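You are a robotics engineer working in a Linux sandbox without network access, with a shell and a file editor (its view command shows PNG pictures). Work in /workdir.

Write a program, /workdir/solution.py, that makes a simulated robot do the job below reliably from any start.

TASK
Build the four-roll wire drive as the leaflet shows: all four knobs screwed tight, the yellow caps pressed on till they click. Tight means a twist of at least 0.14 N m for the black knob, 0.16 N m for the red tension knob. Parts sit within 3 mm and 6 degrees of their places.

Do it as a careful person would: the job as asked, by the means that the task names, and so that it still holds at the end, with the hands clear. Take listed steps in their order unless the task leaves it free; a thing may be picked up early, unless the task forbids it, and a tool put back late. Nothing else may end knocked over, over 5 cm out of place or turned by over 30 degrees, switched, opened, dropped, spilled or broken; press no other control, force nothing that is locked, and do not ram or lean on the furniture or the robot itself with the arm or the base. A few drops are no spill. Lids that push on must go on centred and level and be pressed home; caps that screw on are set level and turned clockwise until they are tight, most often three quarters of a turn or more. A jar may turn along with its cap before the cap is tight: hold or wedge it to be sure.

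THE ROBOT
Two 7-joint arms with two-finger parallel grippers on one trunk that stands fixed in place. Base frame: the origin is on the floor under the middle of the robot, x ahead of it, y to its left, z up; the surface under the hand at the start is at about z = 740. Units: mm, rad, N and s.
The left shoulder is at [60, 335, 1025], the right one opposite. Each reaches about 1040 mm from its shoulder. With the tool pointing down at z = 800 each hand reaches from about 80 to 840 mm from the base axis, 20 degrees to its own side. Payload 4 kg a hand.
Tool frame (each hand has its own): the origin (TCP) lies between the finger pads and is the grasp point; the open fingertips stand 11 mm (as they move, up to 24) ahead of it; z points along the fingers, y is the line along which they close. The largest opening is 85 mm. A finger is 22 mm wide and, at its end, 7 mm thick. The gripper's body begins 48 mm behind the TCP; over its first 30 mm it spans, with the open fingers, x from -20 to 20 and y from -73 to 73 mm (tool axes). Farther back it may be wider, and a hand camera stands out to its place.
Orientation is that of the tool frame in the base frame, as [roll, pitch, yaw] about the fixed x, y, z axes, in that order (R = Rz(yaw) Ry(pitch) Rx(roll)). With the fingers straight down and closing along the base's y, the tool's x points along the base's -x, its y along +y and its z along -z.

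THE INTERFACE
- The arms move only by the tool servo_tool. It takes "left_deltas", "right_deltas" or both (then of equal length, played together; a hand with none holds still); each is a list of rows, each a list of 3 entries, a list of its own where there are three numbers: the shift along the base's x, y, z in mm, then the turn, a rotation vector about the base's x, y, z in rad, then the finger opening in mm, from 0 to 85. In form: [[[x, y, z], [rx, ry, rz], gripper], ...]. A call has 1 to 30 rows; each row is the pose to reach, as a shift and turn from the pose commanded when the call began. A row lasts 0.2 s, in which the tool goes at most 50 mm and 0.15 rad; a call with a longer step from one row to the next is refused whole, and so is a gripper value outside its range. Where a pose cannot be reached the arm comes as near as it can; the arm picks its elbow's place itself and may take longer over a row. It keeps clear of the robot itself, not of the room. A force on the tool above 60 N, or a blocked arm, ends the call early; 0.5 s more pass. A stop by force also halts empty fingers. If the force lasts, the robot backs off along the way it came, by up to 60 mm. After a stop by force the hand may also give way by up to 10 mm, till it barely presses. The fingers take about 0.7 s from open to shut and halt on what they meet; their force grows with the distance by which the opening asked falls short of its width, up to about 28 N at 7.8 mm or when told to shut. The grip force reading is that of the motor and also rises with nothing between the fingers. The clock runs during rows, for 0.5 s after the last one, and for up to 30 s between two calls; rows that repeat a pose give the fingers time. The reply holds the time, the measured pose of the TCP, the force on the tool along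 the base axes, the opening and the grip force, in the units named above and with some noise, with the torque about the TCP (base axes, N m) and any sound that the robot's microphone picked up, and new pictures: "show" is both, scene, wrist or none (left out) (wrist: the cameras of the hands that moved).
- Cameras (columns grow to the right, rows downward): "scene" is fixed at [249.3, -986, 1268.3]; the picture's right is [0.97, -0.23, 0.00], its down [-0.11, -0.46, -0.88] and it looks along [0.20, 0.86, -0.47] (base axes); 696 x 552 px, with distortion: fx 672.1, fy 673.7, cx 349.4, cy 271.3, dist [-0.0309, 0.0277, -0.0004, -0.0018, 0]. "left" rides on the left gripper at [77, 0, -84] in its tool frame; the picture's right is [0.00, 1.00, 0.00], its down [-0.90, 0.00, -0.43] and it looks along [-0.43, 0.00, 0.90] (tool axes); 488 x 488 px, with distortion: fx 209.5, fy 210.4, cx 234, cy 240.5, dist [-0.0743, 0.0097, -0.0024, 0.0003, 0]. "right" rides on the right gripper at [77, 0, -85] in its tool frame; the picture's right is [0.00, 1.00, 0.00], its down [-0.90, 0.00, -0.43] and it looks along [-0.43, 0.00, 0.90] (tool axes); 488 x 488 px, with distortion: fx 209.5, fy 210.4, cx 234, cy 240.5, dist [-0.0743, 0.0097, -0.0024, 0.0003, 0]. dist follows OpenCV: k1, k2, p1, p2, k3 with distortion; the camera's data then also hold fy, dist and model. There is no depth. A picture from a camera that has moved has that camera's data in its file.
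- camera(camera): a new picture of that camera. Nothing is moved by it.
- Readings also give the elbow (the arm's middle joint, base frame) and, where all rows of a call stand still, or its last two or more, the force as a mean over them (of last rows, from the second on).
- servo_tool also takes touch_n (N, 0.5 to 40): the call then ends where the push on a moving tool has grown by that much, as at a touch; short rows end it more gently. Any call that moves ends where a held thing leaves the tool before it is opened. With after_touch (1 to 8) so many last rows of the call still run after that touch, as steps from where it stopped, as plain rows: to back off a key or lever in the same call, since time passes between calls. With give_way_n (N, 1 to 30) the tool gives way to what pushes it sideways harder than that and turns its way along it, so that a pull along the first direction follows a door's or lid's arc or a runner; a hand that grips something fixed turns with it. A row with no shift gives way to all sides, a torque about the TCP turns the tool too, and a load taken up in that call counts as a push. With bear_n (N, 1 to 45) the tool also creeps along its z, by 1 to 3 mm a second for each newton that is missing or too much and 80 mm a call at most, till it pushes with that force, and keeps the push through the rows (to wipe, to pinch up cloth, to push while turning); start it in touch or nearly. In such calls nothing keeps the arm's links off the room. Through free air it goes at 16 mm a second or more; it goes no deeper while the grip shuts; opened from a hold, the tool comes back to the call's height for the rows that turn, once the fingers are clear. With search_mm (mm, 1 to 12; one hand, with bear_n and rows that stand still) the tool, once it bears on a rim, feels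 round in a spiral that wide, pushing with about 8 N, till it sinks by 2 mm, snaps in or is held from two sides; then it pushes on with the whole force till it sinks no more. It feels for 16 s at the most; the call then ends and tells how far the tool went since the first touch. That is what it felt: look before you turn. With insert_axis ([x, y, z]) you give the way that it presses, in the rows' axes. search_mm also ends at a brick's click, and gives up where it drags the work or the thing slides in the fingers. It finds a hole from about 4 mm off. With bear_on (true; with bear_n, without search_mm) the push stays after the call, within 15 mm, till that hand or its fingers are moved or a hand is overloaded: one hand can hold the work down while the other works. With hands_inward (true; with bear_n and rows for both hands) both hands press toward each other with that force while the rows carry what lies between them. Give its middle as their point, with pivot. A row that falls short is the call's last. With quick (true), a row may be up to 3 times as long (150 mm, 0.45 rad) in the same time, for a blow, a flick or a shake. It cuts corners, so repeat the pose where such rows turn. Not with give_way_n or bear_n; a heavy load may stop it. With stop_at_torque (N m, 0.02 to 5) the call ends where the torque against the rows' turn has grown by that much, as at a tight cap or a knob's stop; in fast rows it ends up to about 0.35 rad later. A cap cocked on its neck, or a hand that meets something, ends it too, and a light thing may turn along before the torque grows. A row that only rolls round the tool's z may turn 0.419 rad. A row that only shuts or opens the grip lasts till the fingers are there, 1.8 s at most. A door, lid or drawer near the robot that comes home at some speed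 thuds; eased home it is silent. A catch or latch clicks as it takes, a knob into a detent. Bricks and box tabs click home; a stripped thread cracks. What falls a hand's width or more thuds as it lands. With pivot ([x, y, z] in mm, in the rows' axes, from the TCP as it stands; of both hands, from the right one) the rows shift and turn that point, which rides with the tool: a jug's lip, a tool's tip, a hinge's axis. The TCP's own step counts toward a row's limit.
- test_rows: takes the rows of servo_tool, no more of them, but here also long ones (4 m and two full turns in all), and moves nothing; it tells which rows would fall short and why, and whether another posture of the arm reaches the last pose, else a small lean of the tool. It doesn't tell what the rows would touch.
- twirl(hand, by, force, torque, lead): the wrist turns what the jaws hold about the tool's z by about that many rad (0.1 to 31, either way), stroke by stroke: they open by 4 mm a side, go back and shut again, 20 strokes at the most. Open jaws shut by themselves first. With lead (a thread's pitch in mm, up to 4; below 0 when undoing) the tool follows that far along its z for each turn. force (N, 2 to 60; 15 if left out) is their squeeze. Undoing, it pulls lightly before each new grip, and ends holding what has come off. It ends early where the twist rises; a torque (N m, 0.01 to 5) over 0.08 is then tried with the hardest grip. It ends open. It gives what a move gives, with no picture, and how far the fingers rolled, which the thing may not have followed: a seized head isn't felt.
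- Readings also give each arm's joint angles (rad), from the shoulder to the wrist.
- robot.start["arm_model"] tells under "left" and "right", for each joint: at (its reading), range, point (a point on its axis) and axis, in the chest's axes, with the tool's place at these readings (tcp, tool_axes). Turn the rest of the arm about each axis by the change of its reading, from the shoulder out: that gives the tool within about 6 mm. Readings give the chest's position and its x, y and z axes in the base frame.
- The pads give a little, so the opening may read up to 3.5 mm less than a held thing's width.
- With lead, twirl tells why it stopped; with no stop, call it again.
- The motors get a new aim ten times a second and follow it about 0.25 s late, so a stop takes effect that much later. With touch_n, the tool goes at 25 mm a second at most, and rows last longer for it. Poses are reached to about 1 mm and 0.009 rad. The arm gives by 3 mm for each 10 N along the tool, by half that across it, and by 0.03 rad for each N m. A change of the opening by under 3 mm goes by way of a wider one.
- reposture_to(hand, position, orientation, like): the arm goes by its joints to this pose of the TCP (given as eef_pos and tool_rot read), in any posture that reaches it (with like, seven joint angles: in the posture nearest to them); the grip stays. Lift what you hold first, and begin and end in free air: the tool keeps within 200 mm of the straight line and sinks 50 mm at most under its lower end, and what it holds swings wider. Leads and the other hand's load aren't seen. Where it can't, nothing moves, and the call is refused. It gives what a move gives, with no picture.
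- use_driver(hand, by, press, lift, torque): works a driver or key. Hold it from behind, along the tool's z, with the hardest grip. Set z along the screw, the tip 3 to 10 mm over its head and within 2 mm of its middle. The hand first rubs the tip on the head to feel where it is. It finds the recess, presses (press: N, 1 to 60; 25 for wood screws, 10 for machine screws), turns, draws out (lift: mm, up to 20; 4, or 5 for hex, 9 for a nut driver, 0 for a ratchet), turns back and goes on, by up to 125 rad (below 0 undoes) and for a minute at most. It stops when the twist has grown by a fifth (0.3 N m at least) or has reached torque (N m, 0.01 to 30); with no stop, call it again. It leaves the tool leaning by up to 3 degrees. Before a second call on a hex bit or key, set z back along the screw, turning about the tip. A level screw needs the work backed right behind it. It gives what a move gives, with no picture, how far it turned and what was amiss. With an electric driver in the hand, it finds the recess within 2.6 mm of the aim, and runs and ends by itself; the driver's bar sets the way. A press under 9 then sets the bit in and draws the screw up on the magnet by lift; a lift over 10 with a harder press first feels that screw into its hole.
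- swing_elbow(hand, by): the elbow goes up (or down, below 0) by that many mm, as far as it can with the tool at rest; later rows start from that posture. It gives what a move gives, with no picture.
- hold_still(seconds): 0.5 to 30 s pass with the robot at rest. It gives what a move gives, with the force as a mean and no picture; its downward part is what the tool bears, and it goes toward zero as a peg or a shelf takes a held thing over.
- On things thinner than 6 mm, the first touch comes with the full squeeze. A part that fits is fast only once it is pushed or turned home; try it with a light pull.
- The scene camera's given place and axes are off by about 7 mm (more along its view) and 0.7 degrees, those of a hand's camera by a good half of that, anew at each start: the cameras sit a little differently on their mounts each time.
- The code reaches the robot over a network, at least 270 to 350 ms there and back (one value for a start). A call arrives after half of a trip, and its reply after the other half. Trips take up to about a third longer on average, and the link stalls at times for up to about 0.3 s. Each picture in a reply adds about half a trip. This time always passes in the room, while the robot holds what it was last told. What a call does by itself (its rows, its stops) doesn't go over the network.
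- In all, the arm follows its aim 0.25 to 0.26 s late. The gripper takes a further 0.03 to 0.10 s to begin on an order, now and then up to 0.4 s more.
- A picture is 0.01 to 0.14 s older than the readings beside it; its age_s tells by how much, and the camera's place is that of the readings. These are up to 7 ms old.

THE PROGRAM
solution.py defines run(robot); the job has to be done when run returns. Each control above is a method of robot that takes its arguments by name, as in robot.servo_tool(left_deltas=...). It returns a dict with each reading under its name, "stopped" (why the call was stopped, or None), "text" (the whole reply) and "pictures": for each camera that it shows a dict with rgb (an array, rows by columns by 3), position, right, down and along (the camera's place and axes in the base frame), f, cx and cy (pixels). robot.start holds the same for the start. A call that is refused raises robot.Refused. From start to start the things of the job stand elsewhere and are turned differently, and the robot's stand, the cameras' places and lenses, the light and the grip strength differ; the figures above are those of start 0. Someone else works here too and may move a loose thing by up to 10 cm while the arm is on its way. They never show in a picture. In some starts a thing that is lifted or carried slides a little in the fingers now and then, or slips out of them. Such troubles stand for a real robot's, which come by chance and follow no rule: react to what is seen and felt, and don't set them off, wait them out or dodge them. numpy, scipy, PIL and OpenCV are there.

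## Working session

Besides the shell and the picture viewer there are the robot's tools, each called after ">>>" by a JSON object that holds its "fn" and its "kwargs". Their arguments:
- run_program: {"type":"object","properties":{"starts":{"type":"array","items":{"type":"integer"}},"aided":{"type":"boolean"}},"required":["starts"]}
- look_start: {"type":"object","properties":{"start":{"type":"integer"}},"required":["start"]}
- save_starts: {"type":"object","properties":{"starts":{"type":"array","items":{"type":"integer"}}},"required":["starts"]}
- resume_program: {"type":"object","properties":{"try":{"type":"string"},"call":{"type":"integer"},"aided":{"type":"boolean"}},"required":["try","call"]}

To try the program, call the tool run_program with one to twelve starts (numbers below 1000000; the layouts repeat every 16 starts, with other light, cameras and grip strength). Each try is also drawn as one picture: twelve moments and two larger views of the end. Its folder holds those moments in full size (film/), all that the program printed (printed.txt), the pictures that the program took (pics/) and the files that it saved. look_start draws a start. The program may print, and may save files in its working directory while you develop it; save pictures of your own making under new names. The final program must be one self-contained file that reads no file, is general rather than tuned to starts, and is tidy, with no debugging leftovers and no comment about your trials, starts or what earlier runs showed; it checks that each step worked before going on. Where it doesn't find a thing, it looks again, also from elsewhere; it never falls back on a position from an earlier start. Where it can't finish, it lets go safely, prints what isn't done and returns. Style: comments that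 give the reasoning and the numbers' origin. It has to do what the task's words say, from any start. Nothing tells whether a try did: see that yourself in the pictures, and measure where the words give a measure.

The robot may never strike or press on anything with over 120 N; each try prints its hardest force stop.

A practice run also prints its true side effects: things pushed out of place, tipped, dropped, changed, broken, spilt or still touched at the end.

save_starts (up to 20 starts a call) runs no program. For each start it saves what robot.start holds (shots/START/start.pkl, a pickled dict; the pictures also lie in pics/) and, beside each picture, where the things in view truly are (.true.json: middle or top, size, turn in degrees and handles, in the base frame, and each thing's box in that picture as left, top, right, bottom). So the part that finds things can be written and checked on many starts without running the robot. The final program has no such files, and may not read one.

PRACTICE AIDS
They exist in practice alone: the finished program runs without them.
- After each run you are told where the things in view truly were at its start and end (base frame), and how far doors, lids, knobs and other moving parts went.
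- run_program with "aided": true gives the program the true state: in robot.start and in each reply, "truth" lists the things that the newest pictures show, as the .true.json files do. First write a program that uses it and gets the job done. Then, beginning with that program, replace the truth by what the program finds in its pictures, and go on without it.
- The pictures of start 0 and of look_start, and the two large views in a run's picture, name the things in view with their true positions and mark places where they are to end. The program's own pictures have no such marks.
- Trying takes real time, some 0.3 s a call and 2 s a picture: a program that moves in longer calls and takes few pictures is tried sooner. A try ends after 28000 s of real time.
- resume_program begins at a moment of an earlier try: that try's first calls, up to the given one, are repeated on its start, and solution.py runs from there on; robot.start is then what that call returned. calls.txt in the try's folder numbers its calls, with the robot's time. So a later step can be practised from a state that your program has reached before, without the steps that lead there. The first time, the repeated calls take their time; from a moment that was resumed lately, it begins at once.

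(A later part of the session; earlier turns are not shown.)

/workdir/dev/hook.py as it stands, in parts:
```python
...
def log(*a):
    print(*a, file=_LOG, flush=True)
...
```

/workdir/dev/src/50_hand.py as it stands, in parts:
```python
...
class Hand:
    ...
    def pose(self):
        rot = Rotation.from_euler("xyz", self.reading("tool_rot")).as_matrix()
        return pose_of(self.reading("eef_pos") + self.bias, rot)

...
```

>>> {"fn": "run_program", "kwargs": {"starts": [9,13,15,4], "aided": true}}

```text
start 9: the program ran to its end; ended at 432 s after 118 calls; force stops 0; side effects: none; picture: runs/008_start9/film.png
truly, at the start (base frame, mm): brass pinion middle [646.0, 106.0, 756.0], turned 89.0 degrees; white wire guide middle [408.0, 75.0, 768.0], turned -62.0 degrees; white gear middle [597.0, 241.0, 756.0], turned -119.0 degrees; grooved drive roll middle [642.0, 18.0, 756.0], turned 7.0 degrees; pressure arm middle [641.0, 361.0, 767.0], turned 69.0 degrees; black pressure roll middle [559.0, 376.0, 756.0], turned 67.0 degrees; brass wire guide middle [365.0, 162.0, 768.0], turned 37.0 degrees; white gear middle [655.0, -346.0, 756.0], turned 135.0 degrees; grooved drive roll middle [341.0, -261.0, 756.0], turned -51.0 degrees; pressure arm middle [432.0, -363.0, 767.0], turned 7.0 degrees; black pressure roll middle [491.0, -246.0, 756.0], turned 167.0 degrees; brass wire guide middle [444.0, 7.0, 768.0], turned 67.0 degrees; black knob middle [505.0, 245.0, 762.0], turned -146.0 degrees; yellow axle cap middle [328.0, 62.0, 748.0], turned -97.0 degrees; red tension knob middle [405.0, 312.0, 773.0], turned -46.0 degrees; black knob middle [525.0, -423.0, 752.0], turned 146.0 degrees
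truly, at the end (base frame, mm): brass pinion middle [511.0, -10.0, 806.0], turned 136.0 degrees; white wire guide middle [545.0, -10.0, 818.0], turned -90.0 degrees; white gear middle [524.0, 35.0, 806.0], turned -88.0 degrees; grooved drive roll middle [525.0, 35.0, 818.0], turned -52.0 degrees; pressure arm middle [565.0, 49.0, 817.0], turned 90.0 degrees; black pressure roll middle [559.0, 376.0, 756.0], turned 67.0 degrees; brass wire guide middle [545.0, 72.0, 818.0], turned 90.0 degrees; white gear middle [524.0, -55.0, 806.0], turned -180.0 degrees; grooved drive roll middle [524.0, -55.0, 818.0], turned -7.0 degrees; pressure arm middle [566.0, -69.0, 817.0], turned -90.0 degrees; black pressure roll middle [491.0, -246.0, 756.0], turned 167.0 degrees; black knob middle [524.0, 35.0, 842.0], turned 21.0 degrees; yellow axle cap middle [565.0, 35.0, 832.0], turned -97.0 degrees; red tension knob middle [565.0, 94.0, 840.0], turned 114.0 degrees; black knob middle [524.0, -55.0, 842.0], turned -28.0 degrees; yellow axle cap middle [651.0, -78.0, 758.0], turned 89.0 degrees
black pressure roll: it is no longer where it was seen
black pressure roll: there is no room to grip it
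black pressure roll: there is no room to grip it
black pressure roll: there is no room to grip it
black pressure roll: there is no room to grip it
black pressure roll: there is no room to grip it
black pressure roll: there is no room to grip it
black pressure roll: there is no room to grip it
black pressure roll: there is no room to grip it
black pressure roll: there is no room to grip it
black pressure roll: there is no room to grip it
black pressure roll: there is no room to grip it
black pressure roll: there is no room to grip it
black pressure roll: there is no room to grip it
black pressure roll: there is no room to grip it
black pressure roll: there is no room to grip it
yellow axle cap: there is no room to grip it
yellow axle cap: there is no room to grip it
yellow axle cap: there is no room to grip it
yellow axle cap: there is no room to grip it
yellow axle cap: there is no room to grip it
yellow axle cap: there is no room to grip it
yellow axle cap: there is no room to grip it
yellow axle cap: there is no room to grip it

start 13: the program ran to its end; ended at 1276 s after 431 calls; force stops 0; side effects: none; picture: runs/008_start13/film.png
truly, at the start (base frame, mm): brass pinion middle [458.0, -62.0, 756.0], turned 93.0 degrees; white wire guide middle [397.0, 208.0, 768.0], turned -105.0 degrees; white gear middle [698.0, 147.0, 756.0], turned 38.0 degrees; grooved drive roll middle [373.0, 6.0, 751.0], turned -57.0 degrees; pressure arm middle [729.0, 291.0, 766.0], turned 0.0 degrees; black pressure roll middle [547.0, 260.0, 756.0], turned -46.0 degrees; brass wire guide middle [459.0, 177.0, 768.0], turned 118.0 degrees; white gear middle [689.0, -73.0, 756.0], turned 178.0 degrees; grooved drive roll middle [658.0, -362.0, 756.0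], turned 149.0 degrees; pressure arm middle [677.0, -287.0, 767.0], turned -157.0 degrees; black pressure roll middle [383.0, -325.0, 753.0], turned 147.0 degrees; brass wire guide middle [423.0, 146.0, 768.0], turned 16.0 degrees; black knob middle [747.0, 49.0, 753.0], turned 89.0 degrees; yellow axle cap middle [601.0, 378.0, 748.0], turned -165.0 degrees; red tension knob middle [593.0, 127.0, 773.0], turned 80.0 degrees; black knob middle [468.0, -171.0, 762.0], turned -119.0 degrees
truly, at the end (base frame, mm): yellow axle cap middle [654.0, 110.0, 758.0], turned 170.0 degrees; fittings carton right bottom flap middle [465.0, 715.0, 744.0], turned to -0.0 degrees (shut 90.0, open 0.0); fittings carton back bottom flap middle [461.0, 745.0, 751.0], turned to 0.0 degrees (shut 90.0, open 0.0); red tape gun middle [565.0, 514.0, 769.0], turned 10.0 degrees; fittings carton back wall middle [550.0, 745.0, 751.0], turned to 178.0 degrees (shut 90.0, open 0.0); fittings carton front bottom flap middle [461.0, 895.0, 742.0], turned to 0.0 degrees (shut 90.0, open 0.0); fittings carton left bottom flap middle [465.0, 925.0, 748.0], turned to 0.0 degrees (shut 90.0, open 0.0)
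truly, parts that move: fittings carton right bottom flap turns from 90 (shut) to 0 (open) degrees: -0 at the start, -0 to -0 on the way, -0 at the end; fittings carton back bottom flap turns from 90 (shut) to 0 (open) degrees: 0 at the start, 0 to 0 on the way, 0 at the end; fittings carton back wall turns from 90 (shut) to 0 (open) degrees: 178 at the start, 178 to 178 on the way, 178 at the end; fittings carton front bottom flap turns from 90 (shut) to 0 (open) degrees: 0 at the start, 0 to 0 on the way, 0 at the end; fittings carton left bottom flap turns from 90 (shut) to 0 (open) degrees: 0 at the start, 0 to 0 on the way, 0 at the end
grooved drive roll: stopped in row 10 (right hand): the held thing left the tool; the commanded pose is now the measured one
yellow axle cap: stopped in row 4 (left hand): the force on the tool changed by as much as was asked; the commanded pose now lies on the row's line, as far along as the tool got
black knob: it is no longer where it was seen

start 15: the program ran to its end; ended at 526 s after 150 calls; force stops 0; side effects: none; picture: runs/008_start15/film.png
truly, at the start (base frame, mm): brass pinion middle [588.0, -297.0, 756.0], turned 121.0 degrees; white wire guide middle [646.0, -152.0, 768.0], turned -158.0 degrees; white gear middle [547.0, 207.0, 756.0], turned 165.0 degrees; grooved drive roll middle [639.0, 271.0, 756.0], turned 150.0 degrees; pressure arm middle [375.0, 190.0, 767.0], turned -168.0 degrees; black pressure roll middle [432.0, -24.0, 756.0], turned 55.0 degrees; brass wire guide middle [396.0, 148.0, 768.0], turned 15.0 degrees; white gear middle [759.0, -362.0, 746.0], turned 143.0 degrees; grooved drive roll middle [486.0, -280.0, 756.0], turned -178.0 degrees; pressure arm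 middle [517.0, -494.0, 767.0], turned 128.0 degrees; black pressure roll middle [374.0, -156.0, 756.0], turned -34.0 degrees; brass wire guide middle [325.0, -144.0, 758.0], turned 91.0 degrees; black knob middle [532.0, 56.0, 762.0], turned -92.0 degrees; yellow axle cap middle [628.0, 110.0, 758.0], turned 120.0 degrees; red tension knob middle [697.0, 50.0, 751.0], turned 94.0 degrees; black knob middle [464.0, -338.0, 762.0], turned 108.0 degrees
truly, at the end (base frame, mm): brass pinion middle [511.0, -109.0, 806.0], turned 68.0 degrees; white gear middle [524.0, -65.0, 806.0], turned 120.0 degrees; grooved drive roll middle [525.0, -64.0, 818.0], turned 90.0 degrees; pressure arm middle [565.0, -169.0, 817.0], turned -90.0 degrees; brass wire guide middle [545.0, -191.0, 818.0], turned 90.0 degrees; fittings carton right bottom flap middle [415.0, 665.0, 744.0], turned to -0.0 degrees (shut 90.0, open 0.0); fittings carton back bottom flap middle [411.0, 695.0, 751.0], turned to 0.0 degrees (shut 90.0, open 0.0); fittings carton right wall middle [500.0, 665.0, 744.0], turned to 2.0 degrees (shut 90.0, open 0.0); fittings carton back wall middle [500.0, 695.0, 751.0], turned to 178.0 degrees (shut 90.0, open 0.0); red tape gun middle [514.0, 464.0, 769.0], turned 10.0 degrees; fittings carton front bottom flap middle [411.0, 845.0, 742.0], turned to 0.0 degrees (shut 90.0, open 0.0); fittings carton left bottom flap middle [415.0, 875.0, 748.0], turned to 0.0 degrees (shut 90.0, open 0.0); fittings carton back top flap middle [589.0, 695.0, 751.0], turned to 0.0 degrees (shut 90.0, open 0.0); fittings carton left wall middle [500.0, 875.0, 748.0], turned to 2.0 degrees (shut 90.0, open 0.0)
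truly, parts that move: fittings carton right bottom flap turns from 90 (shut) to 0 (open) degrees: -0 at the start, -0 to -0 on the way, -0 at the end; fittings carton back bottom flap turns from 90 (shut) to 0 (open) degrees: 0 at the start, 0 to 0 on the way, 0 at the end; fittings carton right wall turns from 90 (shut) to 0 (open) degrees: 2 at the start, 2 to 2 on the way, 2 at the end; fittings carton back wall turns from 90 (shut) to 0 (open) degrees: 178 at the start, 178 to 178 on the way, 178 at the end; fittings carton front bottom flap turns from 90 (shut) to 0 (open) degrees: 0 at the start, 0 to 0 on the way, 0 at the end; fittings carton left bottom flap turns from 90 (shut) to 0 (open) degrees: 0 at the start, 0 to 0 on the way, 0 at the end; fittings carton back top flap turns from 90 (shut) to 0 (open) degrees: 0 at the start, 0 to 0 on the way, 0 at the end; fittings carton left wall turns from 90 (shut) to 0 (open) degrees: 2 at the start, 2 to 2 on the way, 2 at the end
brass pinion: it is no longer where it was seen

start 4: the program ran to its end; ended at 634 s after 172 calls; force stops 0; side effects: none; picture: runs/008_start4/film.png
truly, at the start (base frame, mm): brass pinion middle [386.0, -193.0, 755.0], turned -152.0 degrees; white wire guide middle [372.0, -108.0, 758.0], turned 46.0 degrees; white gear middle [582.0, 343.0, 756.0], turned 66.0 degrees; grooved drive roll middle [702.0, 157.0, 756.0], turned -145.0 degrees; pressure arm middle [511.0, 302.0, 767.0], turned 73.0 degrees; black pressure roll middle [379.0, 312.0, 752.0], turned -129.0 degrees; brass wire guide middle [472.0, -109.0, 768.0], turned 82.0 degrees; white gear middle [697.0, -55.0, 756.0], turned 151.0 degrees; grooved drive roll middle [446.0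, -34.0, 756.0], turned -154.0 degrees; pressure arm middle [649.0, -255.0, 767.0], turned -90.0 degrees; black pressure roll middle [667.0, -361.0, 752.0], turned -37.0 degrees; brass wire guide middle [415.0, 26.0, 768.0], turned -179.0 degrees; black knob middle [771.0, 299.0, 752.0], turned -132.0 degrees; yellow axle cap middle [700.0, 379.0, 758.0], turned -107.0 degrees; red tension knob middle [658.0, 467.0, 763.0], turned -38.0 degrees; black knob middle [747.0, -165.0, 753.0], turned -86.0 degrees
truly, at the end (base frame, mm): brass pinion middle [562.0, 41.0, 806.0], turned -97.0 degrees; white gear middle [575.0, 86.0, 806.0], turned 21.0 degrees; grooved drive roll middle [575.0, 85.0, 818.0], turned -114.0 degrees; pressure arm middle [616.0, 100.0, 817.0], turned 90.0 degrees; black pressure roll middle [616.0, 86.0, 818.0], turned -103.0 degrees; brass wire guide middle [596.0, -41.0, 818.0], turned 90.0 degrees; white gear middle [575.0, -5.0, 806.0], turned -177.0 degrees; grooved drive roll middle [575.0, -5.0, 818.0], turned -155.0 degrees; pressure arm middle [616.0, -18.0, 817.0], turned -90.0 degrees; black pressure roll middle [616.0, -5.0, 818.0], turned -78.0 degrees; brass wire guide middle [596.0, 123.0, 818.0], turned -90.0 degrees; black knob middle [575.0, 85.0, 842.0], turned 145.0 degrees; yellow axle cap middle [671.0, 132.0, 758.0], turned -1.0 degrees; red tension knob middle [616.0, 144.0, 840.0], turned 112.0 degrees; black knob middle [575.0, -5.0, 842.0], turned -171.0 degrees; yellow axle cap middle [616.0, -4.0, 832.0], turned -162.0 degrees
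white gear: it is no longer where it was seen
```

```bash
cd /workdir; tail -qn1 runs/008_start*/log.txt; grep -v "^  " runs/008_start9/log.txt | grep -v "^=====\|SETBACK there" | cut -c1-170 | sed 's/\[ */[/g; s/  */ /g' | grep -v "^plan" | head -60
```

```text
cpu 112.394149562 real 2421.0046331882477
cpu 46.986167161 real 1195.4755175113678
cpu 73.964260769 real 1395.9000215530396
cpu 49.018884362 real 995.921541929245
seen [596.8 240.6 755.7] 0.0 score 0.96 0.74 TRUE gear d=[0.2 0.4 0.3] tilt 0 yaw -119.0
held [-0.1 0.1 -0.1] [0. 0.008 0.028] 0.58 [523.9 32.3 847. ] TRUE gear d=[0.1 0.7 -0. ] tilt 0 yaw -88.0
left 0.4
placed [524.2 34.9 805.7] TRUE gear d=[-0.2 0.1 0.3] tilt 0 yaw -88.0
seen [654.8 -346.3 755.7] 0.0 score 0.94 0.78 TRUE gear d=[0.2 0.3 0.3] tilt 0 yaw 135.0
held [0.2 0. -0.1] [0. -0.001 -0.017] 0.54 [524.7 -55.5 849.5] TRUE gear d=[0.3 0.5 0.5] tilt 0 yaw -180.0
left -0.1
placed [524.2 -55.1 805.7] TRUE gear d=[0.8 0.1 0.3] tilt 0 yaw -180.0
seen [645.8 105.5 755.7] 0.0 score 0.91 0.75 TRUE pinion d=[0.2 0.5 0.3] tilt 0 yaw 89.0
held [-0.1 0.1 0. ] [-0. 0.017 0.043] 0.60 [511.9 -10.9 830.1] TRUE pinion d=[0.1 -0.1 -0.1] tilt 0 yaw 135.0
left 0.3
placed [510.5 -10.1 805.7] TRUE pinion d=[0.5 0.1 0.3] tilt 0 yaw 136.0
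seen [364.6 161.7 767.7] 0.0 score 0.91 0.62 TRUE guide d=[0.4 0.3 0.3] tilt 0 yaw 37.0
held [-0.8 0. 0. ] [-0. -0.005 0. ] 0.71 [544. 69.5 831.6] TRUE guide d=[-0. 1.5 0.4] tilt 0 yaw 90.0
left -0.1
placed [544.7 71.9 817.7] TRUE guide d=[0.3 1.1 0.3] tilt 0 yaw 90.0
seen [443.7 6.6 767.7] 0.0 score 0.87 0.69 TRUE guide d=[0.3 0.4 0.3] tilt 0 yaw 67.0
held [-0.6 -0.1 0. ] [0. -0.005 -0.001] 0.72 [545.7 -93.9 831.2] TRUE guide d=[0.3 0.9 0.8] tilt 1 yaw 90.0
left 0.1
placed [544.6 -92.1 817.7] TRUE guide d=[0.4 1.1 0.3] tilt 0 yaw 90.0
seen [407.7 74.4 767.7] 0.0 score 0.92 0.76 TRUE guide d=[0.3 0.6 0.3] tilt 0 yaw -62.0
held [-0.5 0.1 0. ] [-0. -0.009 0.001] 0.82 [545.7 -9.6 831.7] TRUE guide d=[0.3 1.6 0.3] tilt 0 yaw -90.0
left 4.4
left -0.3
placed [544.6 -10.1 817.7] TRUE guide d=[0.4 0.1 0.3] tilt 0 yaw -90.0
seen [640.5 360.7 766.7] 0.0 score 0.92 0.73 TRUE arm d=[0.5 0.3 0.3] tilt 0 yaw 69.0
held [0.7 0.1 -0.3] [0.001 0.012 0.005] 0.85 [565.2 48.5 848.2] TRUE arm d=[-0.2 0.5 -0.2] tilt 0 yaw 90.0
left -1.6
placed [565.1 48.4 816.7] TRUE arm d=[-0.1 0.6 0.3] tilt 0 yaw 90.0
seen [431.2 -363.4 766.7] 0.0 score 0.90 0.88 TRUE arm d=[0.8 0.4 0.3] tilt 0 yaw 7.0
held [-0.1 0. -0.3] [0. 0.017 0.003] 0.81 [564.7 -69.2 847.3] TRUE arm d=[0.3 -0.8 0.7] tilt 0 yaw -90.0
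left -1.9
placed [565. -68.6 816.7] TRUE arm d=[-0. -0.4 0.3] tilt 0 yaw -90.0
seen [641.7 17.6 755.7] 0.0 score 0.90 0.70 TRUE roll d=[0.3 0.4 0.3] tilt 0 yaw 7.0
held [-0.9 0. 0.2] [0.001 0.029 -0.018] 0.71 [523.8 34.3 845.3] TRUE roll d=[0.2 -0.3 0.7] tilt 0 yaw -53.0
left 0.3
placed [524.2 34.9 817.7] TRUE roll d=[0.8 0.1 0.3] tilt 0 yaw -52.0
seen [340.9 -261.1 755.7] 0.0 score 0.88 0.77 TRUE roll d=[0.1 0.1 0.3] tilt 0 yaw -51.0
held [-0.3 0. 0. ] [-0.001 0.03 -0.006] 0.53 [524.5 -57.4 848.3] TRUE roll d=[0.5 1.4 0.7] tilt 0 yaw -6.0
left 0.3
placed [524.2 -55.1 817.7] TRUE roll d=[-0.2 0.1 0.3] tilt 0 yaw -7.0
SETBACK it is no longer where it was seen
seen [556.8 372.3 745.7] 0.0 score 0.94 0.44 TRUE roll d=[2.2 3.7 10.3] tilt 0 yaw 67.0
GAVE UP black pressure roll
GAVE UP black pressure roll
seen [328.3 61.6 747.7] 0.0 score 0.78 0.76 TRUE cap d=[-0.3 0.4 0.3] tilt 0 yaw -97.0
held [-0.2 0. 0. ] [0. 0.004 -0.001] 0.52 [564.5 35.7 849.5] TRUE cap d=[0.5 0.3 0.5] tilt 0 yaw -97.0
left 0.3
placed [565.1 34.9 831.7] TRUE cap d=[-0.1 0.1 0.3] tilt 0 yaw -97.0
seen [646.2 -79.1 747.7] 0.0 score 0.89 0.80 TRUE arm d=[-80.2 10.1 69.3] tilt 0 yaw -90.0
GAVE UP yellow axle cap
seen [504.6 244.5 761.7] 0.0 score 0.74 0.78 TRUE knob d=[0.4 0.5 0.3] tilt 0 yaw -146.0
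held [1.1 0. 0. ] [-0. -0.004 -0.004] 0.75 [525. 35.1 854.4] TRUE knob d=[-0. -0.1 0.6] tilt 0 yaw -110.0
left 0.7
placed [524.2 34.9 835.7] TRUE knob d=[-0.2 0.1 6.3] tilt 0 yaw 21.0
seen [525. -423.4 751.7] 0.0 score 0.72 0.58 TRUE knob d=[-0. 0.4 0.3] tilt 0 yaw 146.0
held [0.6 0. 0. ] [-0. -0.001 0.032] 0.69 [524.4 -56.6 854.1] TRUE knob d=[0.6 0.6 0.9] tilt 0 yaw -159.0
left 0.5
placed [524.2 -55.1 835.7] TRUE knob d=[-0.2 0.1 6.3] tilt 0 yaw -28.0
seen [404.8 311.7 772.7] 0.0 score 0.89 0.77 TRUE knob d=[0.2 0.3 0.3] tilt 0 yaw -46.0
```

View /workdir/runs/008_start4/film.png

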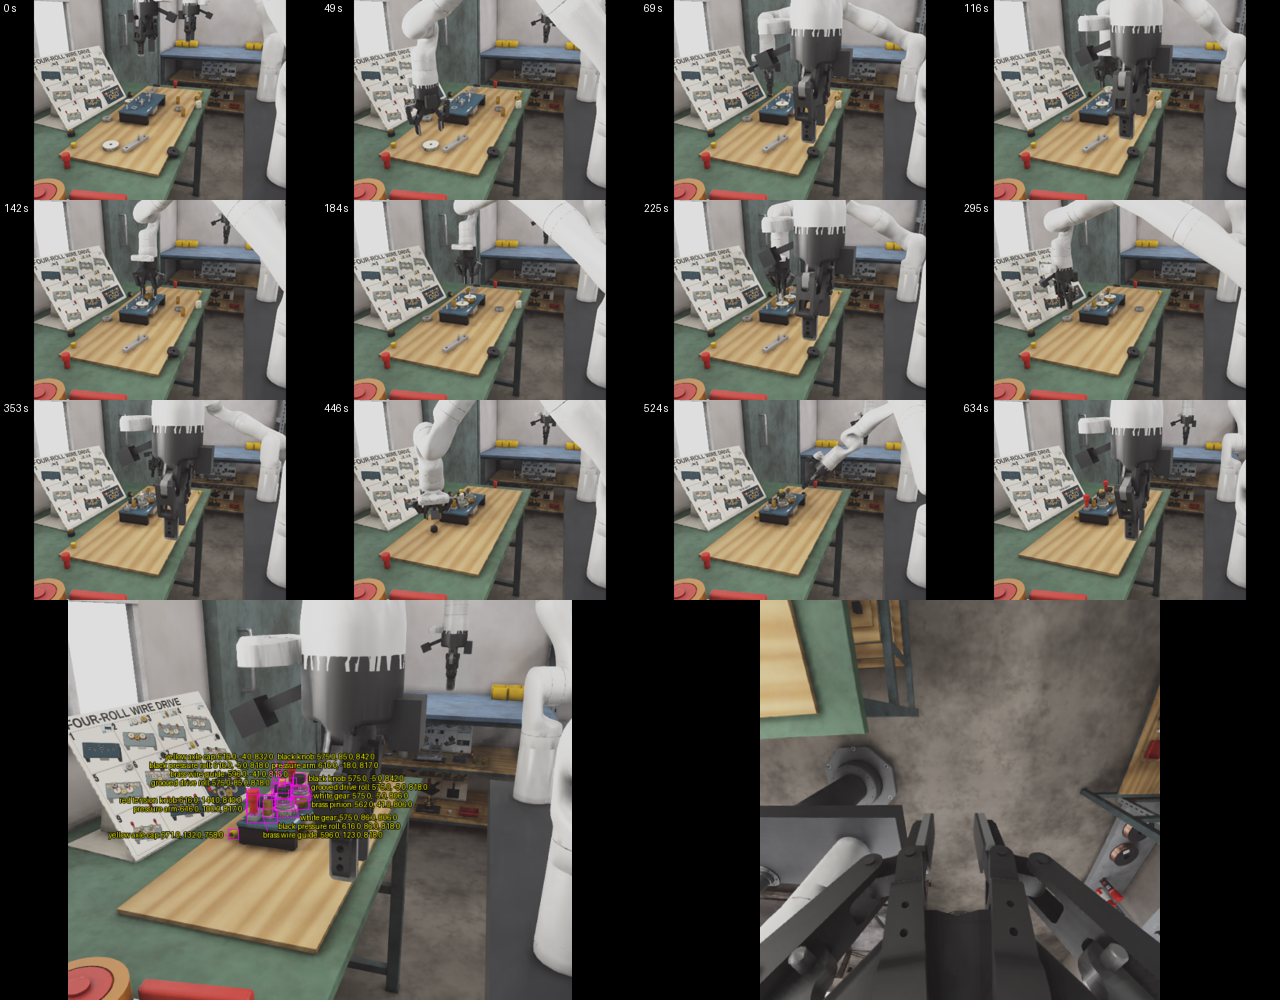

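```bash
cd /workdir; cat > dev/lg.sh <<'E'
#!/bin/bash
# usage: lg.sh RUN PATTERN [N lines] [width]
grep -A${3:-20} -m1 -- "$2" /workdir/runs/$1/log.txt | sed "s/\[ */[/g; s/  */ /g; s/, / /g; s/{'show': 'wrist'}/pic/; s/the commanded pose.*//; s/the force on the tool changed by as much as was asked/TOUCH/; s/ hand)//" | cut -c1-${4:-190}
E
chmod +x dev/lg.sh; dev/lg.sh 008_start4 "== yellow" 14; echo; dev/lg.sh 008_start13 "== grooved" 24
```

```text
===== yellow axle cap [615. 84.6 823.9]
plan left 50 True part [700. 378.1 757.9] 0.0 to [615. 85. 854.] [644.88 0.07 -0. 1.08 0.71] [623.31 -0.42 0. 1.14 0.42]
 96 373.9s/732 L 20 pic [699.6 378.3 829.9] F [0.27 -0.18 -0.27] Tz 0.01 g 28.1 0.0 j [-0.4 1.0 0.3 1.2 -0.9] 
 96 373.9s/732 R 20 pic [299.1 -597.9 999.7] F [-0.21 -0.21 0.0] Tz 0.02 g 47.4 0.0 j [-0.3 1.8 0.1 1.1 0.8] 
seen [696.7 375.6 747.9] 0.0 score 0.89 0.84 TRUE cap d=[3.3 3.4 10.1] tilt 0 yaw -107.0
 97 375.8s/734 L 2 [697.1 376.1 826.1] F [0.0 -0.2 -0.4] Tz 0.0 g 28.1 0.1 j [-0.4 1.0 0.3 1.2 -0.9] 
 98 378.6s/738 L 7 {'touch_n': 12} [696.3 374.9 775.3] F [-0.8 0.3 0.2] Tz -0.03 g 28.1 0.0 j [-0.4 1.0 0.4 1.1 -0.9] 
 99 379.9s/740 L 1 [696.4 374.9 775.5] F [0.23 0.3 0.05] Tz -0.01 g 15.7 39.7 j [-0.4 1.0 0.4 1.1 -0.9] 
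 100 383.8s/751 L 15 pic [614.3 84.7 876.7] F [0.1 0.3 -0.5] Tz -0.01 g 15.7 39.3 j [-0.6 1.1 0.5 1.2 -0.7] 
held [-1.1 0. 0. ] [0. 0.001 -0.002] 0.39 [613.8 84.2 849.4] TRUE cap d=[6.2 0.8 9.6] tilt 0 yaw -152.0
 101 386.3s/757 L 7 {'touch_n': 7} [615.7 84.3 859.5] F [0.9 1.1 3.3] Tz 0.03 g 15.7 39.5 j [-0.6 1.1 0.5 1.2 -0.7] 
left 0.3
 102 388.1s/768 L 5 {'bear_n': 15} [617.6 83.1 858.0] F [-1.47 0.98 11.68] Tz -0.02 g 15.7 39.7 j [-0.5 1.1 0.5 1.2 -0.7] 
 103 391.2s/780 L 6 pic [615.0 84.3 889.5] F [-0.2 -0.8 0.4] Tz -0.01 g 23.0 0.0 j [-0.5 1.1 0.4 1.3 -0.7] 
placed [615. 84.6 831.9] TRUE roll d=[1. 1.4 -13.9] tilt 0 yaw -103.0

===== grooved drive roll [573.7 -14.6 812.3]
plan right 59 True part [372.1 6.3 751.5] 0.27 to [574. -15. 839.] [409.69 0.99 -0.65 0.39 -0.05] [616.42 0.55 -0. 1.09 1.02]
 55 196.7s/384 R 12 pic [352.2 6.8 819.2] F [-1.3 -0.6 0.2] Tz 0.03 g 52.3 0.0 j [-0.1 2.0 0.6 0.5 -0.0] 
seen [372.1 6.4 751.5] 0.27 score 0.89 0.78 TRUE roll d=[0.9 -0.4 -0.5] tilt 16 yaw -57.0
 56 200.3s/388 R 7 {'touch_n': 12} [367.5 6.8 771.0] F [0.5 -0.5 0.3] Tz -0.02 g 52.3 0.1 j [-0.0 2.0 0.7 0.4 -0.1] 
 57 202.1s/393 R 1 [367.4 6.8 771.4] F [-0.14 0.1 -0.17] Tz 0.04 g 39.5 24.5 j [-0.0 2.0 0.7 0.4 -0.1] 
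 58 205.7s/402 R 13 pic [574.2 -14.0 868.0] F [0.8 0.5 -1.1] Tz 0.0 g 39.4 24.3 j [-0.4 1.1 0.3 1.2 0.8] 
held [1.8 0.1 0.2] [0.002 0.04 -0.02 ] 0.58 [573.8 -12.6 847.1] TRUE roll d=[0.2 -0.4 -0.1] tilt 1 yaw -50.0
 59 208.8s/410 R 10 {'touch_n': 7} [574.1 -15.2 839.3] F [-0.9 -1.3 2.4] Tz -0.02 g 39.4 24.1 j [-0.4 1.1 0.4 1.2 0.8] 
left 0.1
 60 211.0s/416 R 6 pic [574.1 -15.0 878.6] F [-0.2 0.2 0.3] Tz -0.01 g 48.0 0.0 j [-0.4 1.1 0.3 1.2 0.8] 
placed [573.7 -14.6 818.3] TRUE roll d=[0.3 -0.4 -0.3] tilt 0 yaw -50.0
===== grooved drive roll [573.7 -104.6 812.3]
plan right 50 True part [657.2 -361.2 756.3] 0.0 to [574. -105. 838.] [600.93 -0.05 -0. 0.95 1.88] [575.01 0.42 0. 0.99 1.15]
 61 214.9s/422 R 13 pic [657.0 -360.7 825.6] F [0.4 -0.41 -0.17] Tz -0.03 g 52.0 0.0 j [-0.4 1.2 0.4 1.1 1.6] 
seen [657.3 -361.1 756.3] 0.0 score 0.90 0.76 TRUE roll d=[0.7 -0.9 -0.3] tilt 0 yaw 149.0
 62 218.4s/426 R 7 {'touch_n': 12} [657.5 -361.9 774.7] F [0.0 -0.1 0.5] Tz 0.0 g 52.0 0.1 j [-0.4 1.2 0.4 1.0 1.6] 
 63 220.4s/432 R 1 [657.7 -362.0 775.2] F [-0.16 -0.04 -0.06] Tz 0.01 g 39.0 23.8 j [-0.4 1.2 0.4 1.0 1.6] 
 64 223.3s/440 R 13 pic [590.9 -159.5 873.2] F [-1.2 2.7 1.0] Tz -0.03 g 0.1 19.7 j [-0.4 1.3 0.3 1.1 1.1] ['stopped in row 10 (right: the held thing left the tool; 
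SETBACK stopped in row 10 (right: the held thing left the tool; 
 65 225.7s/444 R 5 [592.5 -163.9 923.3] F [0.2 -0.1 0.5] Tz -0.01 g 7.9 0.1 j [-0.4 1.3 0.3 1.2 1.1] 
===== grooved drive roll [573.7 -104.6 812.3]
 66 231.0s/451 L 17 pic [458.9 91.0 976.0] F [0.14 -0.01 -0.2] Tz 0.0 g 85.0 0.0 j [-0.3 1.5 0.1 1.2 -0.7] 
 66 231.0s/451 R 17 pic [458.8 -211.4 975.7] F [-0.24 0.02 0.24] Tz -0.01 g 85.0 0.1 j [-0.1 1.7 0.0 1.1 -0.3] 
 67 234.4s/457 L 10 pic [698.5 90.2 975.5] F [0.42 0.12 0.12] Tz 0.01 g 85.0 0.0 j [-0.2 0.2 0.2 1.8 -0.4] 
```

```bash
cd /workdir; dev/lg.sh 008_start13 "== yellow" 400 | grep -v "^ " | head -40;  dev/lg.sh 008_start13 "== black knob" 400 | grep -v "^ " | head -40
```

```text
===== yellow axle cap [614.6 -14.6 824.3]
plan left 105 False part [599.2 378.5 748.3] 1.57 to [602. 217. 779.] [564.97 0.62 -1.03 1.28 -2.59] [667.87 -0.38 0.31 1.53 -0.58]
seen [599.4 378.4 748.3] 1.57 score 0.87 0.69 TRUE cap d=[1.6 -0.4 -0.3] tilt 88 yaw -165.0
SETBACK stopped in row 4 (left: TOUCH; 
===== yellow axle cap [614.6 -14.6 824.3]
plan left 116 False part [599.4 378.4 748.3] 1.57 to [594. 211. 779.] [531.54 0.25 -0.38 0.76 -1.81] [538.12 -0.08 -0.37 0.79 -1.76]
seen [599.6 378.4 748.3] 1.57 score 0.90 0.70 TRUE cap d=[1.4 -0.4 -0.3] tilt 88 yaw -165.0
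plan left 113 False part [599.6 378.4 748.3] 1.57 to [588. 197. 783.] [596.61 -0.18 0.5 1.16 -0.82] [448.48 -0.49 1.14 0.49 -1.09]
seen [599.7 378.3 748.3] 1.57 score 0.88 0.67 TRUE cap d=[1.3 -0.3 -0.3] tilt 88 yaw -165.0
held [-0.5 0. 0. ] [0.001 0.013 -0.1 ] 0.39 [595.2 200.3 778.5] TRUE cap d=[-0.2 -0.3 -0.5] tilt 88 yaw 118.0
down [593.9 199.9 758.3] 1.57 TRUE cap d=[-0.9 -0.9 -0.3] tilt 87 yaw 108.0
===== yellow axle cap [614.6 -14.6 824.3]
plan left 137 False part [593.9 199.9 758.3] 1.57 to [643. 140. 779.] [486.7 -0.36 0.4 0.51 -1.98] [540.78 -0.36 0.18 0.54 -2.63]
seen [593. 199.4 758.3] 1.57 score 0.90 0.58 TRUE cap d=[0. -0.4 -0.3] tilt 87 yaw 108.0
held [-1.2 0. 0. ] [0. 0. -0.029] 0.52 [654.4 141.1 774.4] TRUE cap d=[-0.4 -0.1 -0.4] tilt 87 yaw 84.0
down [652.5 142.5 758.3] 0.0 TRUE cap d=[0.5 -0.5 -0.3] tilt 88 yaw 86.0
===== yellow axle cap [614.6 -14.6 824.3]
plan left 44 True part [652.5 142.5 758.3] 0.0 to [615. -15. 855.] [625.5 -0.31 -0. 1.03 -2.05] [668.6 -0.56 0. 1.28 -1.01]
seen [653.1 142.3 758.3] 1.57 score 0.91 0.62 TRUE cap d=[-0.1 -0.3 -0.3] tilt 88 yaw 86.0
plan left 131 False part [653.1 142.3 758.3] 1.57 to [654. 115. 778.] [621.01 -0.31 0. 1.01 0.28] [635.32 -0.35 -0. 1.05 -1.22]
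seen [653.1 142.3 758.3] 1.57 score 0.89 0.58 TRUE cap d=[-0.1 -0.3 -0.3] tilt 88 yaw 86.0
held [-0.6 0. 0. ] [0.001 0.002 -0.142] 0.46 [654.3 141.8 772.6] TRUE cap d=[0.7 -0.8 0.4] tilt 88 yaw 28.0
down [654.9 139.6 758.3] 1.57 TRUE cap d=[0.1 0.4 -0.3] tilt 88 yaw 19.0
===== yellow axle cap [614.6 -14.6 824.3]
plan left 121 False part [654.9 139.6 758.3] 1.57 to [654. 115. 778.] [631.5 -0.32 -0. 1.04 -0.86] [635.32 -0.35 0. 1.05 1.92]
seen [654.7 139.6 758.3] 1.57 score 0.81 0.79 TRUE cap d=[0.3 0.4 -0.3] tilt 88 yaw 19.0
held [-0.9 0. 0. ] [0. -0.002 0.011] 0.47 [653.7 110. 773.9] TRUE cap d=[0.3 -0. 0.1] tilt 89 yaw 178.0
down [654.3 112.4 758.3] 1.57 TRUE cap d=[0.7 -1.4 -0.3] tilt 88 yaw 178.0
===== yellow axle cap [614.6 -14.6 824.3]
plan left 93 False part [654.3 112.4 758.3] 1.57 to [654. 115. 778.] [634.81 -0.35 -0. 1.05 1.93] [635.32 -0.35 0. 1.05 1.92]
seen [654.2 112.4 758.3] 1.57 score 0.84 0.81 TRUE cap d=[0.8 -1.4 -0.3] tilt 88 yaw 178.0
held [-0.8 0. 0. ] [0. -0.004 0.016] 0.49 [653.7 110.5 774.3] TRUE cap d=[0.3 -0.5 -0.3] tilt 89 yaw 178.0
down [654.2 111.2 758.3] 1.57 TRUE cap d=[0.8 -1.2 -0.3] tilt 88 yaw 178.0
===== yellow axle cap [614.6 -14.6 824.3]
plan left 93 False part [654.2 111.2 758.3] 1.57 to [654. 115. 778.] [635.16 -0.35 -0. 1.05 1.94] [635.32 -0.35 0. 1.05 1.92]
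seen [654.2 111.2 758.3] 1.57 score 0.83 0.75 TRUE cap d=[0.8 -1.2 -0.3] tilt 88 yaw 178.0
held [-0.3 0. 0. ] [-0.001 -0.004 -0.103] 0.43 [653.2 110.6 773.6] TRUE cap d=[0.8 -0.6 0.4] tilt 88 yaw 179.0
down [655.5 112. 758.3] 0.0 TRUE cap d=[0.5 -1. -0.3] tilt 87 yaw 167.0
===== yellow axle cap [614.6 -14.6 824.3]
plan left 35 True part [655.5 112. 758.3] 0.0 to [615. -15. 855.] [638.14 -0.35 -0. 1.06 1.92] [668.6 -0.56 0. 1.28 2.13]
===== black knob [573.7 -14.6 824.3]
plan left 75 False part [697.1 518.8 752.7] 1.57 to [626. 265. 780.] [669.95 0.28 -0. 1.16 -0.69] [574.06 -0.12 0. 0.88 1.17]
seen [686.6 504.4 754.7] 1.57 score 0.79 0.49 TRUE knob d=[-93.6 -377.4 18.3] tilt 0 yaw 80.0
plan left 62 False part [686.6 504.4 754.7] 1.57 to [654. 245. 776.] [571.99 0.02 0.76 0.75 -1.36] [628.16 0.3 -1. 1.39 -2.39]
SETBACK it is no longer where it was seen
===== black knob [573.7 -14.6 824.3]
plan right 114 False part [746.3 49.7 752.7] 1.57 to [652. 197. 783.] [654.43 0.63 -0.51 0.68 -1. ] [649.72 0.65 0.36 0.58 0.65]
seen [746.3 49.6 752.7] 1.57 score 0.76 0.58 TRUE knob d=[0.7 -0.6 0.3] tilt 90 yaw 89.0
held [0.3 0. 0. ] [0. 0.002 -0.012] 0.83 [623.8 201.2 776.5] TRUE knob d=[1.2 -0.2 0.5] tilt 90 yaw 150.0
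down [623.4 202.2 764.7] 1.57 TRUE knob d=[0.6 -0.2 -1.7] tilt 90 yaw 149.0
===== black knob [573.7 -14.6 824.3]
plan left 70 False part [623.4 202.2 764.7] 1.57 to [654. 215. 776.] [649.63 0.02 -0.45 1.35 0.84] [620.18 0.25 -1.04 1.35 -2.4 ]
seen [623.8 202. 764.5] 1.59 score 0.84 0.79 TRUE knob d=[0.2 0. -1.5] tilt 90 yaw 149.0
held [1. -0.2 0. ] [-0. -0.001 0.072] 0.81 [653.4 200.5 777.9] TRUE knob d=[0.6 -0.5 -0.9] tilt 1 yaw 45.0
down [653.6 199.8 762.3] 0.0 TRUE knob d=[0.4 0.2 -0.3] tilt 0 yaw 45.0
===== black knob [573.7 -14.6 824.3]
plan left 50 True part [653.6 199.8 762.3] 0.0 to [574. -15. 858.] [612.03 -0.22 -0. 0.99 0.74] [635.92 -0.59 0. 1.18 2. ]
seen [653.6 199.8 762.3] 0.0 score 0.82 0.70 TRUE knob d=[0.4 0.2 -0.3] tilt 0 yaw 45.0
held [0.5 0. -0.1] [0. -0.013 0.01 ] 0.73 [574.1 -13.4 854.2] TRUE knob d=[0.9 -0.6 -0.2] tilt 0 yaw 81.0
left 0.7
placed [573.7 -14.6 836.3] TRUE knob d=[1.3 -0.4 5.7] tilt 0 yaw -148.0
===== black knob [573.7 -104.6 824.3]
plan right 39 True part [467.2 -170.2 762.3] 0.0 to [574. -105. 858.] [443.51 0.38 -0. 0.59 1.45] [579.68 0.42 0. 1.03 2. ]
seen [467.3 -170.2 762.3] 0.0 score 0.76 0.79 TRUE knob d=[0.7 -0.8 -0.3] tilt 0 yaw -119.0
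held [0.3 0. 0. ] [0. -0.008 0.043] 0.76 [572.9 -104.4 854.5] TRUE knob d=[1.1 -0.6 -0.5] tilt 0 yaw -101.0
left 0.5
placed [573.7 -104.6 836.3] TRUE knob d=[1.3 -0.4 5.7] tilt 0 yaw 31.0
===== red tension knob [614.5 44.4 812.3]
plan left 34 True part [592. 127.5 773.3] 0.0 to [615. 44. 866.] [576.8 -0.37 -0. 0.93 1.94] [642.66 -0.48 0. 1.21 2. ]
seen [592.1 127.6 773.3] 0.0 score 0.92 0.86 TRUE knob d=[0.9 -0.6 -0.3] tilt 0 yaw 80.0
held [-0.1 0. 0. ] [-0. -0.015 -0.137] 0.86 [614.8 45.3 853.2] TRUE knob d=[0.2 -0.3 -0.2] tilt 0 yaw 77.0
left -0.1
placed [614.5 44.4 835.3] TRUE knob d=[1.5 -0.4 4.7] tilt 0 yaw -152.0
===== red tension knob [614.6 -163.6 812.3]
plan right 35 True part [534.2 -481.3 763.3] 0.0 to [615. -164. 866.] [503.4 -0.3 -0. 0.74 1.35] [598.96 0.29 0. 1.1 2. ]
seen [534.4 -481.2 763.3] 0.0 score 0.91 0.88 TRUE guide d=[61.6 339.2 54.7] tilt 0 yaw 90.0
held [0.3 0. 0. ] [-0. -0.009 -0.02 ] 0.91 [614.7 -162.8 855.5] TRUE guide d=[-18.7 20.8 -37.5] tilt 0 yaw 90.0
left -0.5
placed [614.6 -163.6 835.3] TRUE guide d=[-19.6 21.6 -17.3] tilt 0 yaw 90.0
cpu 112.394149562 real 2421.0046331882477
```

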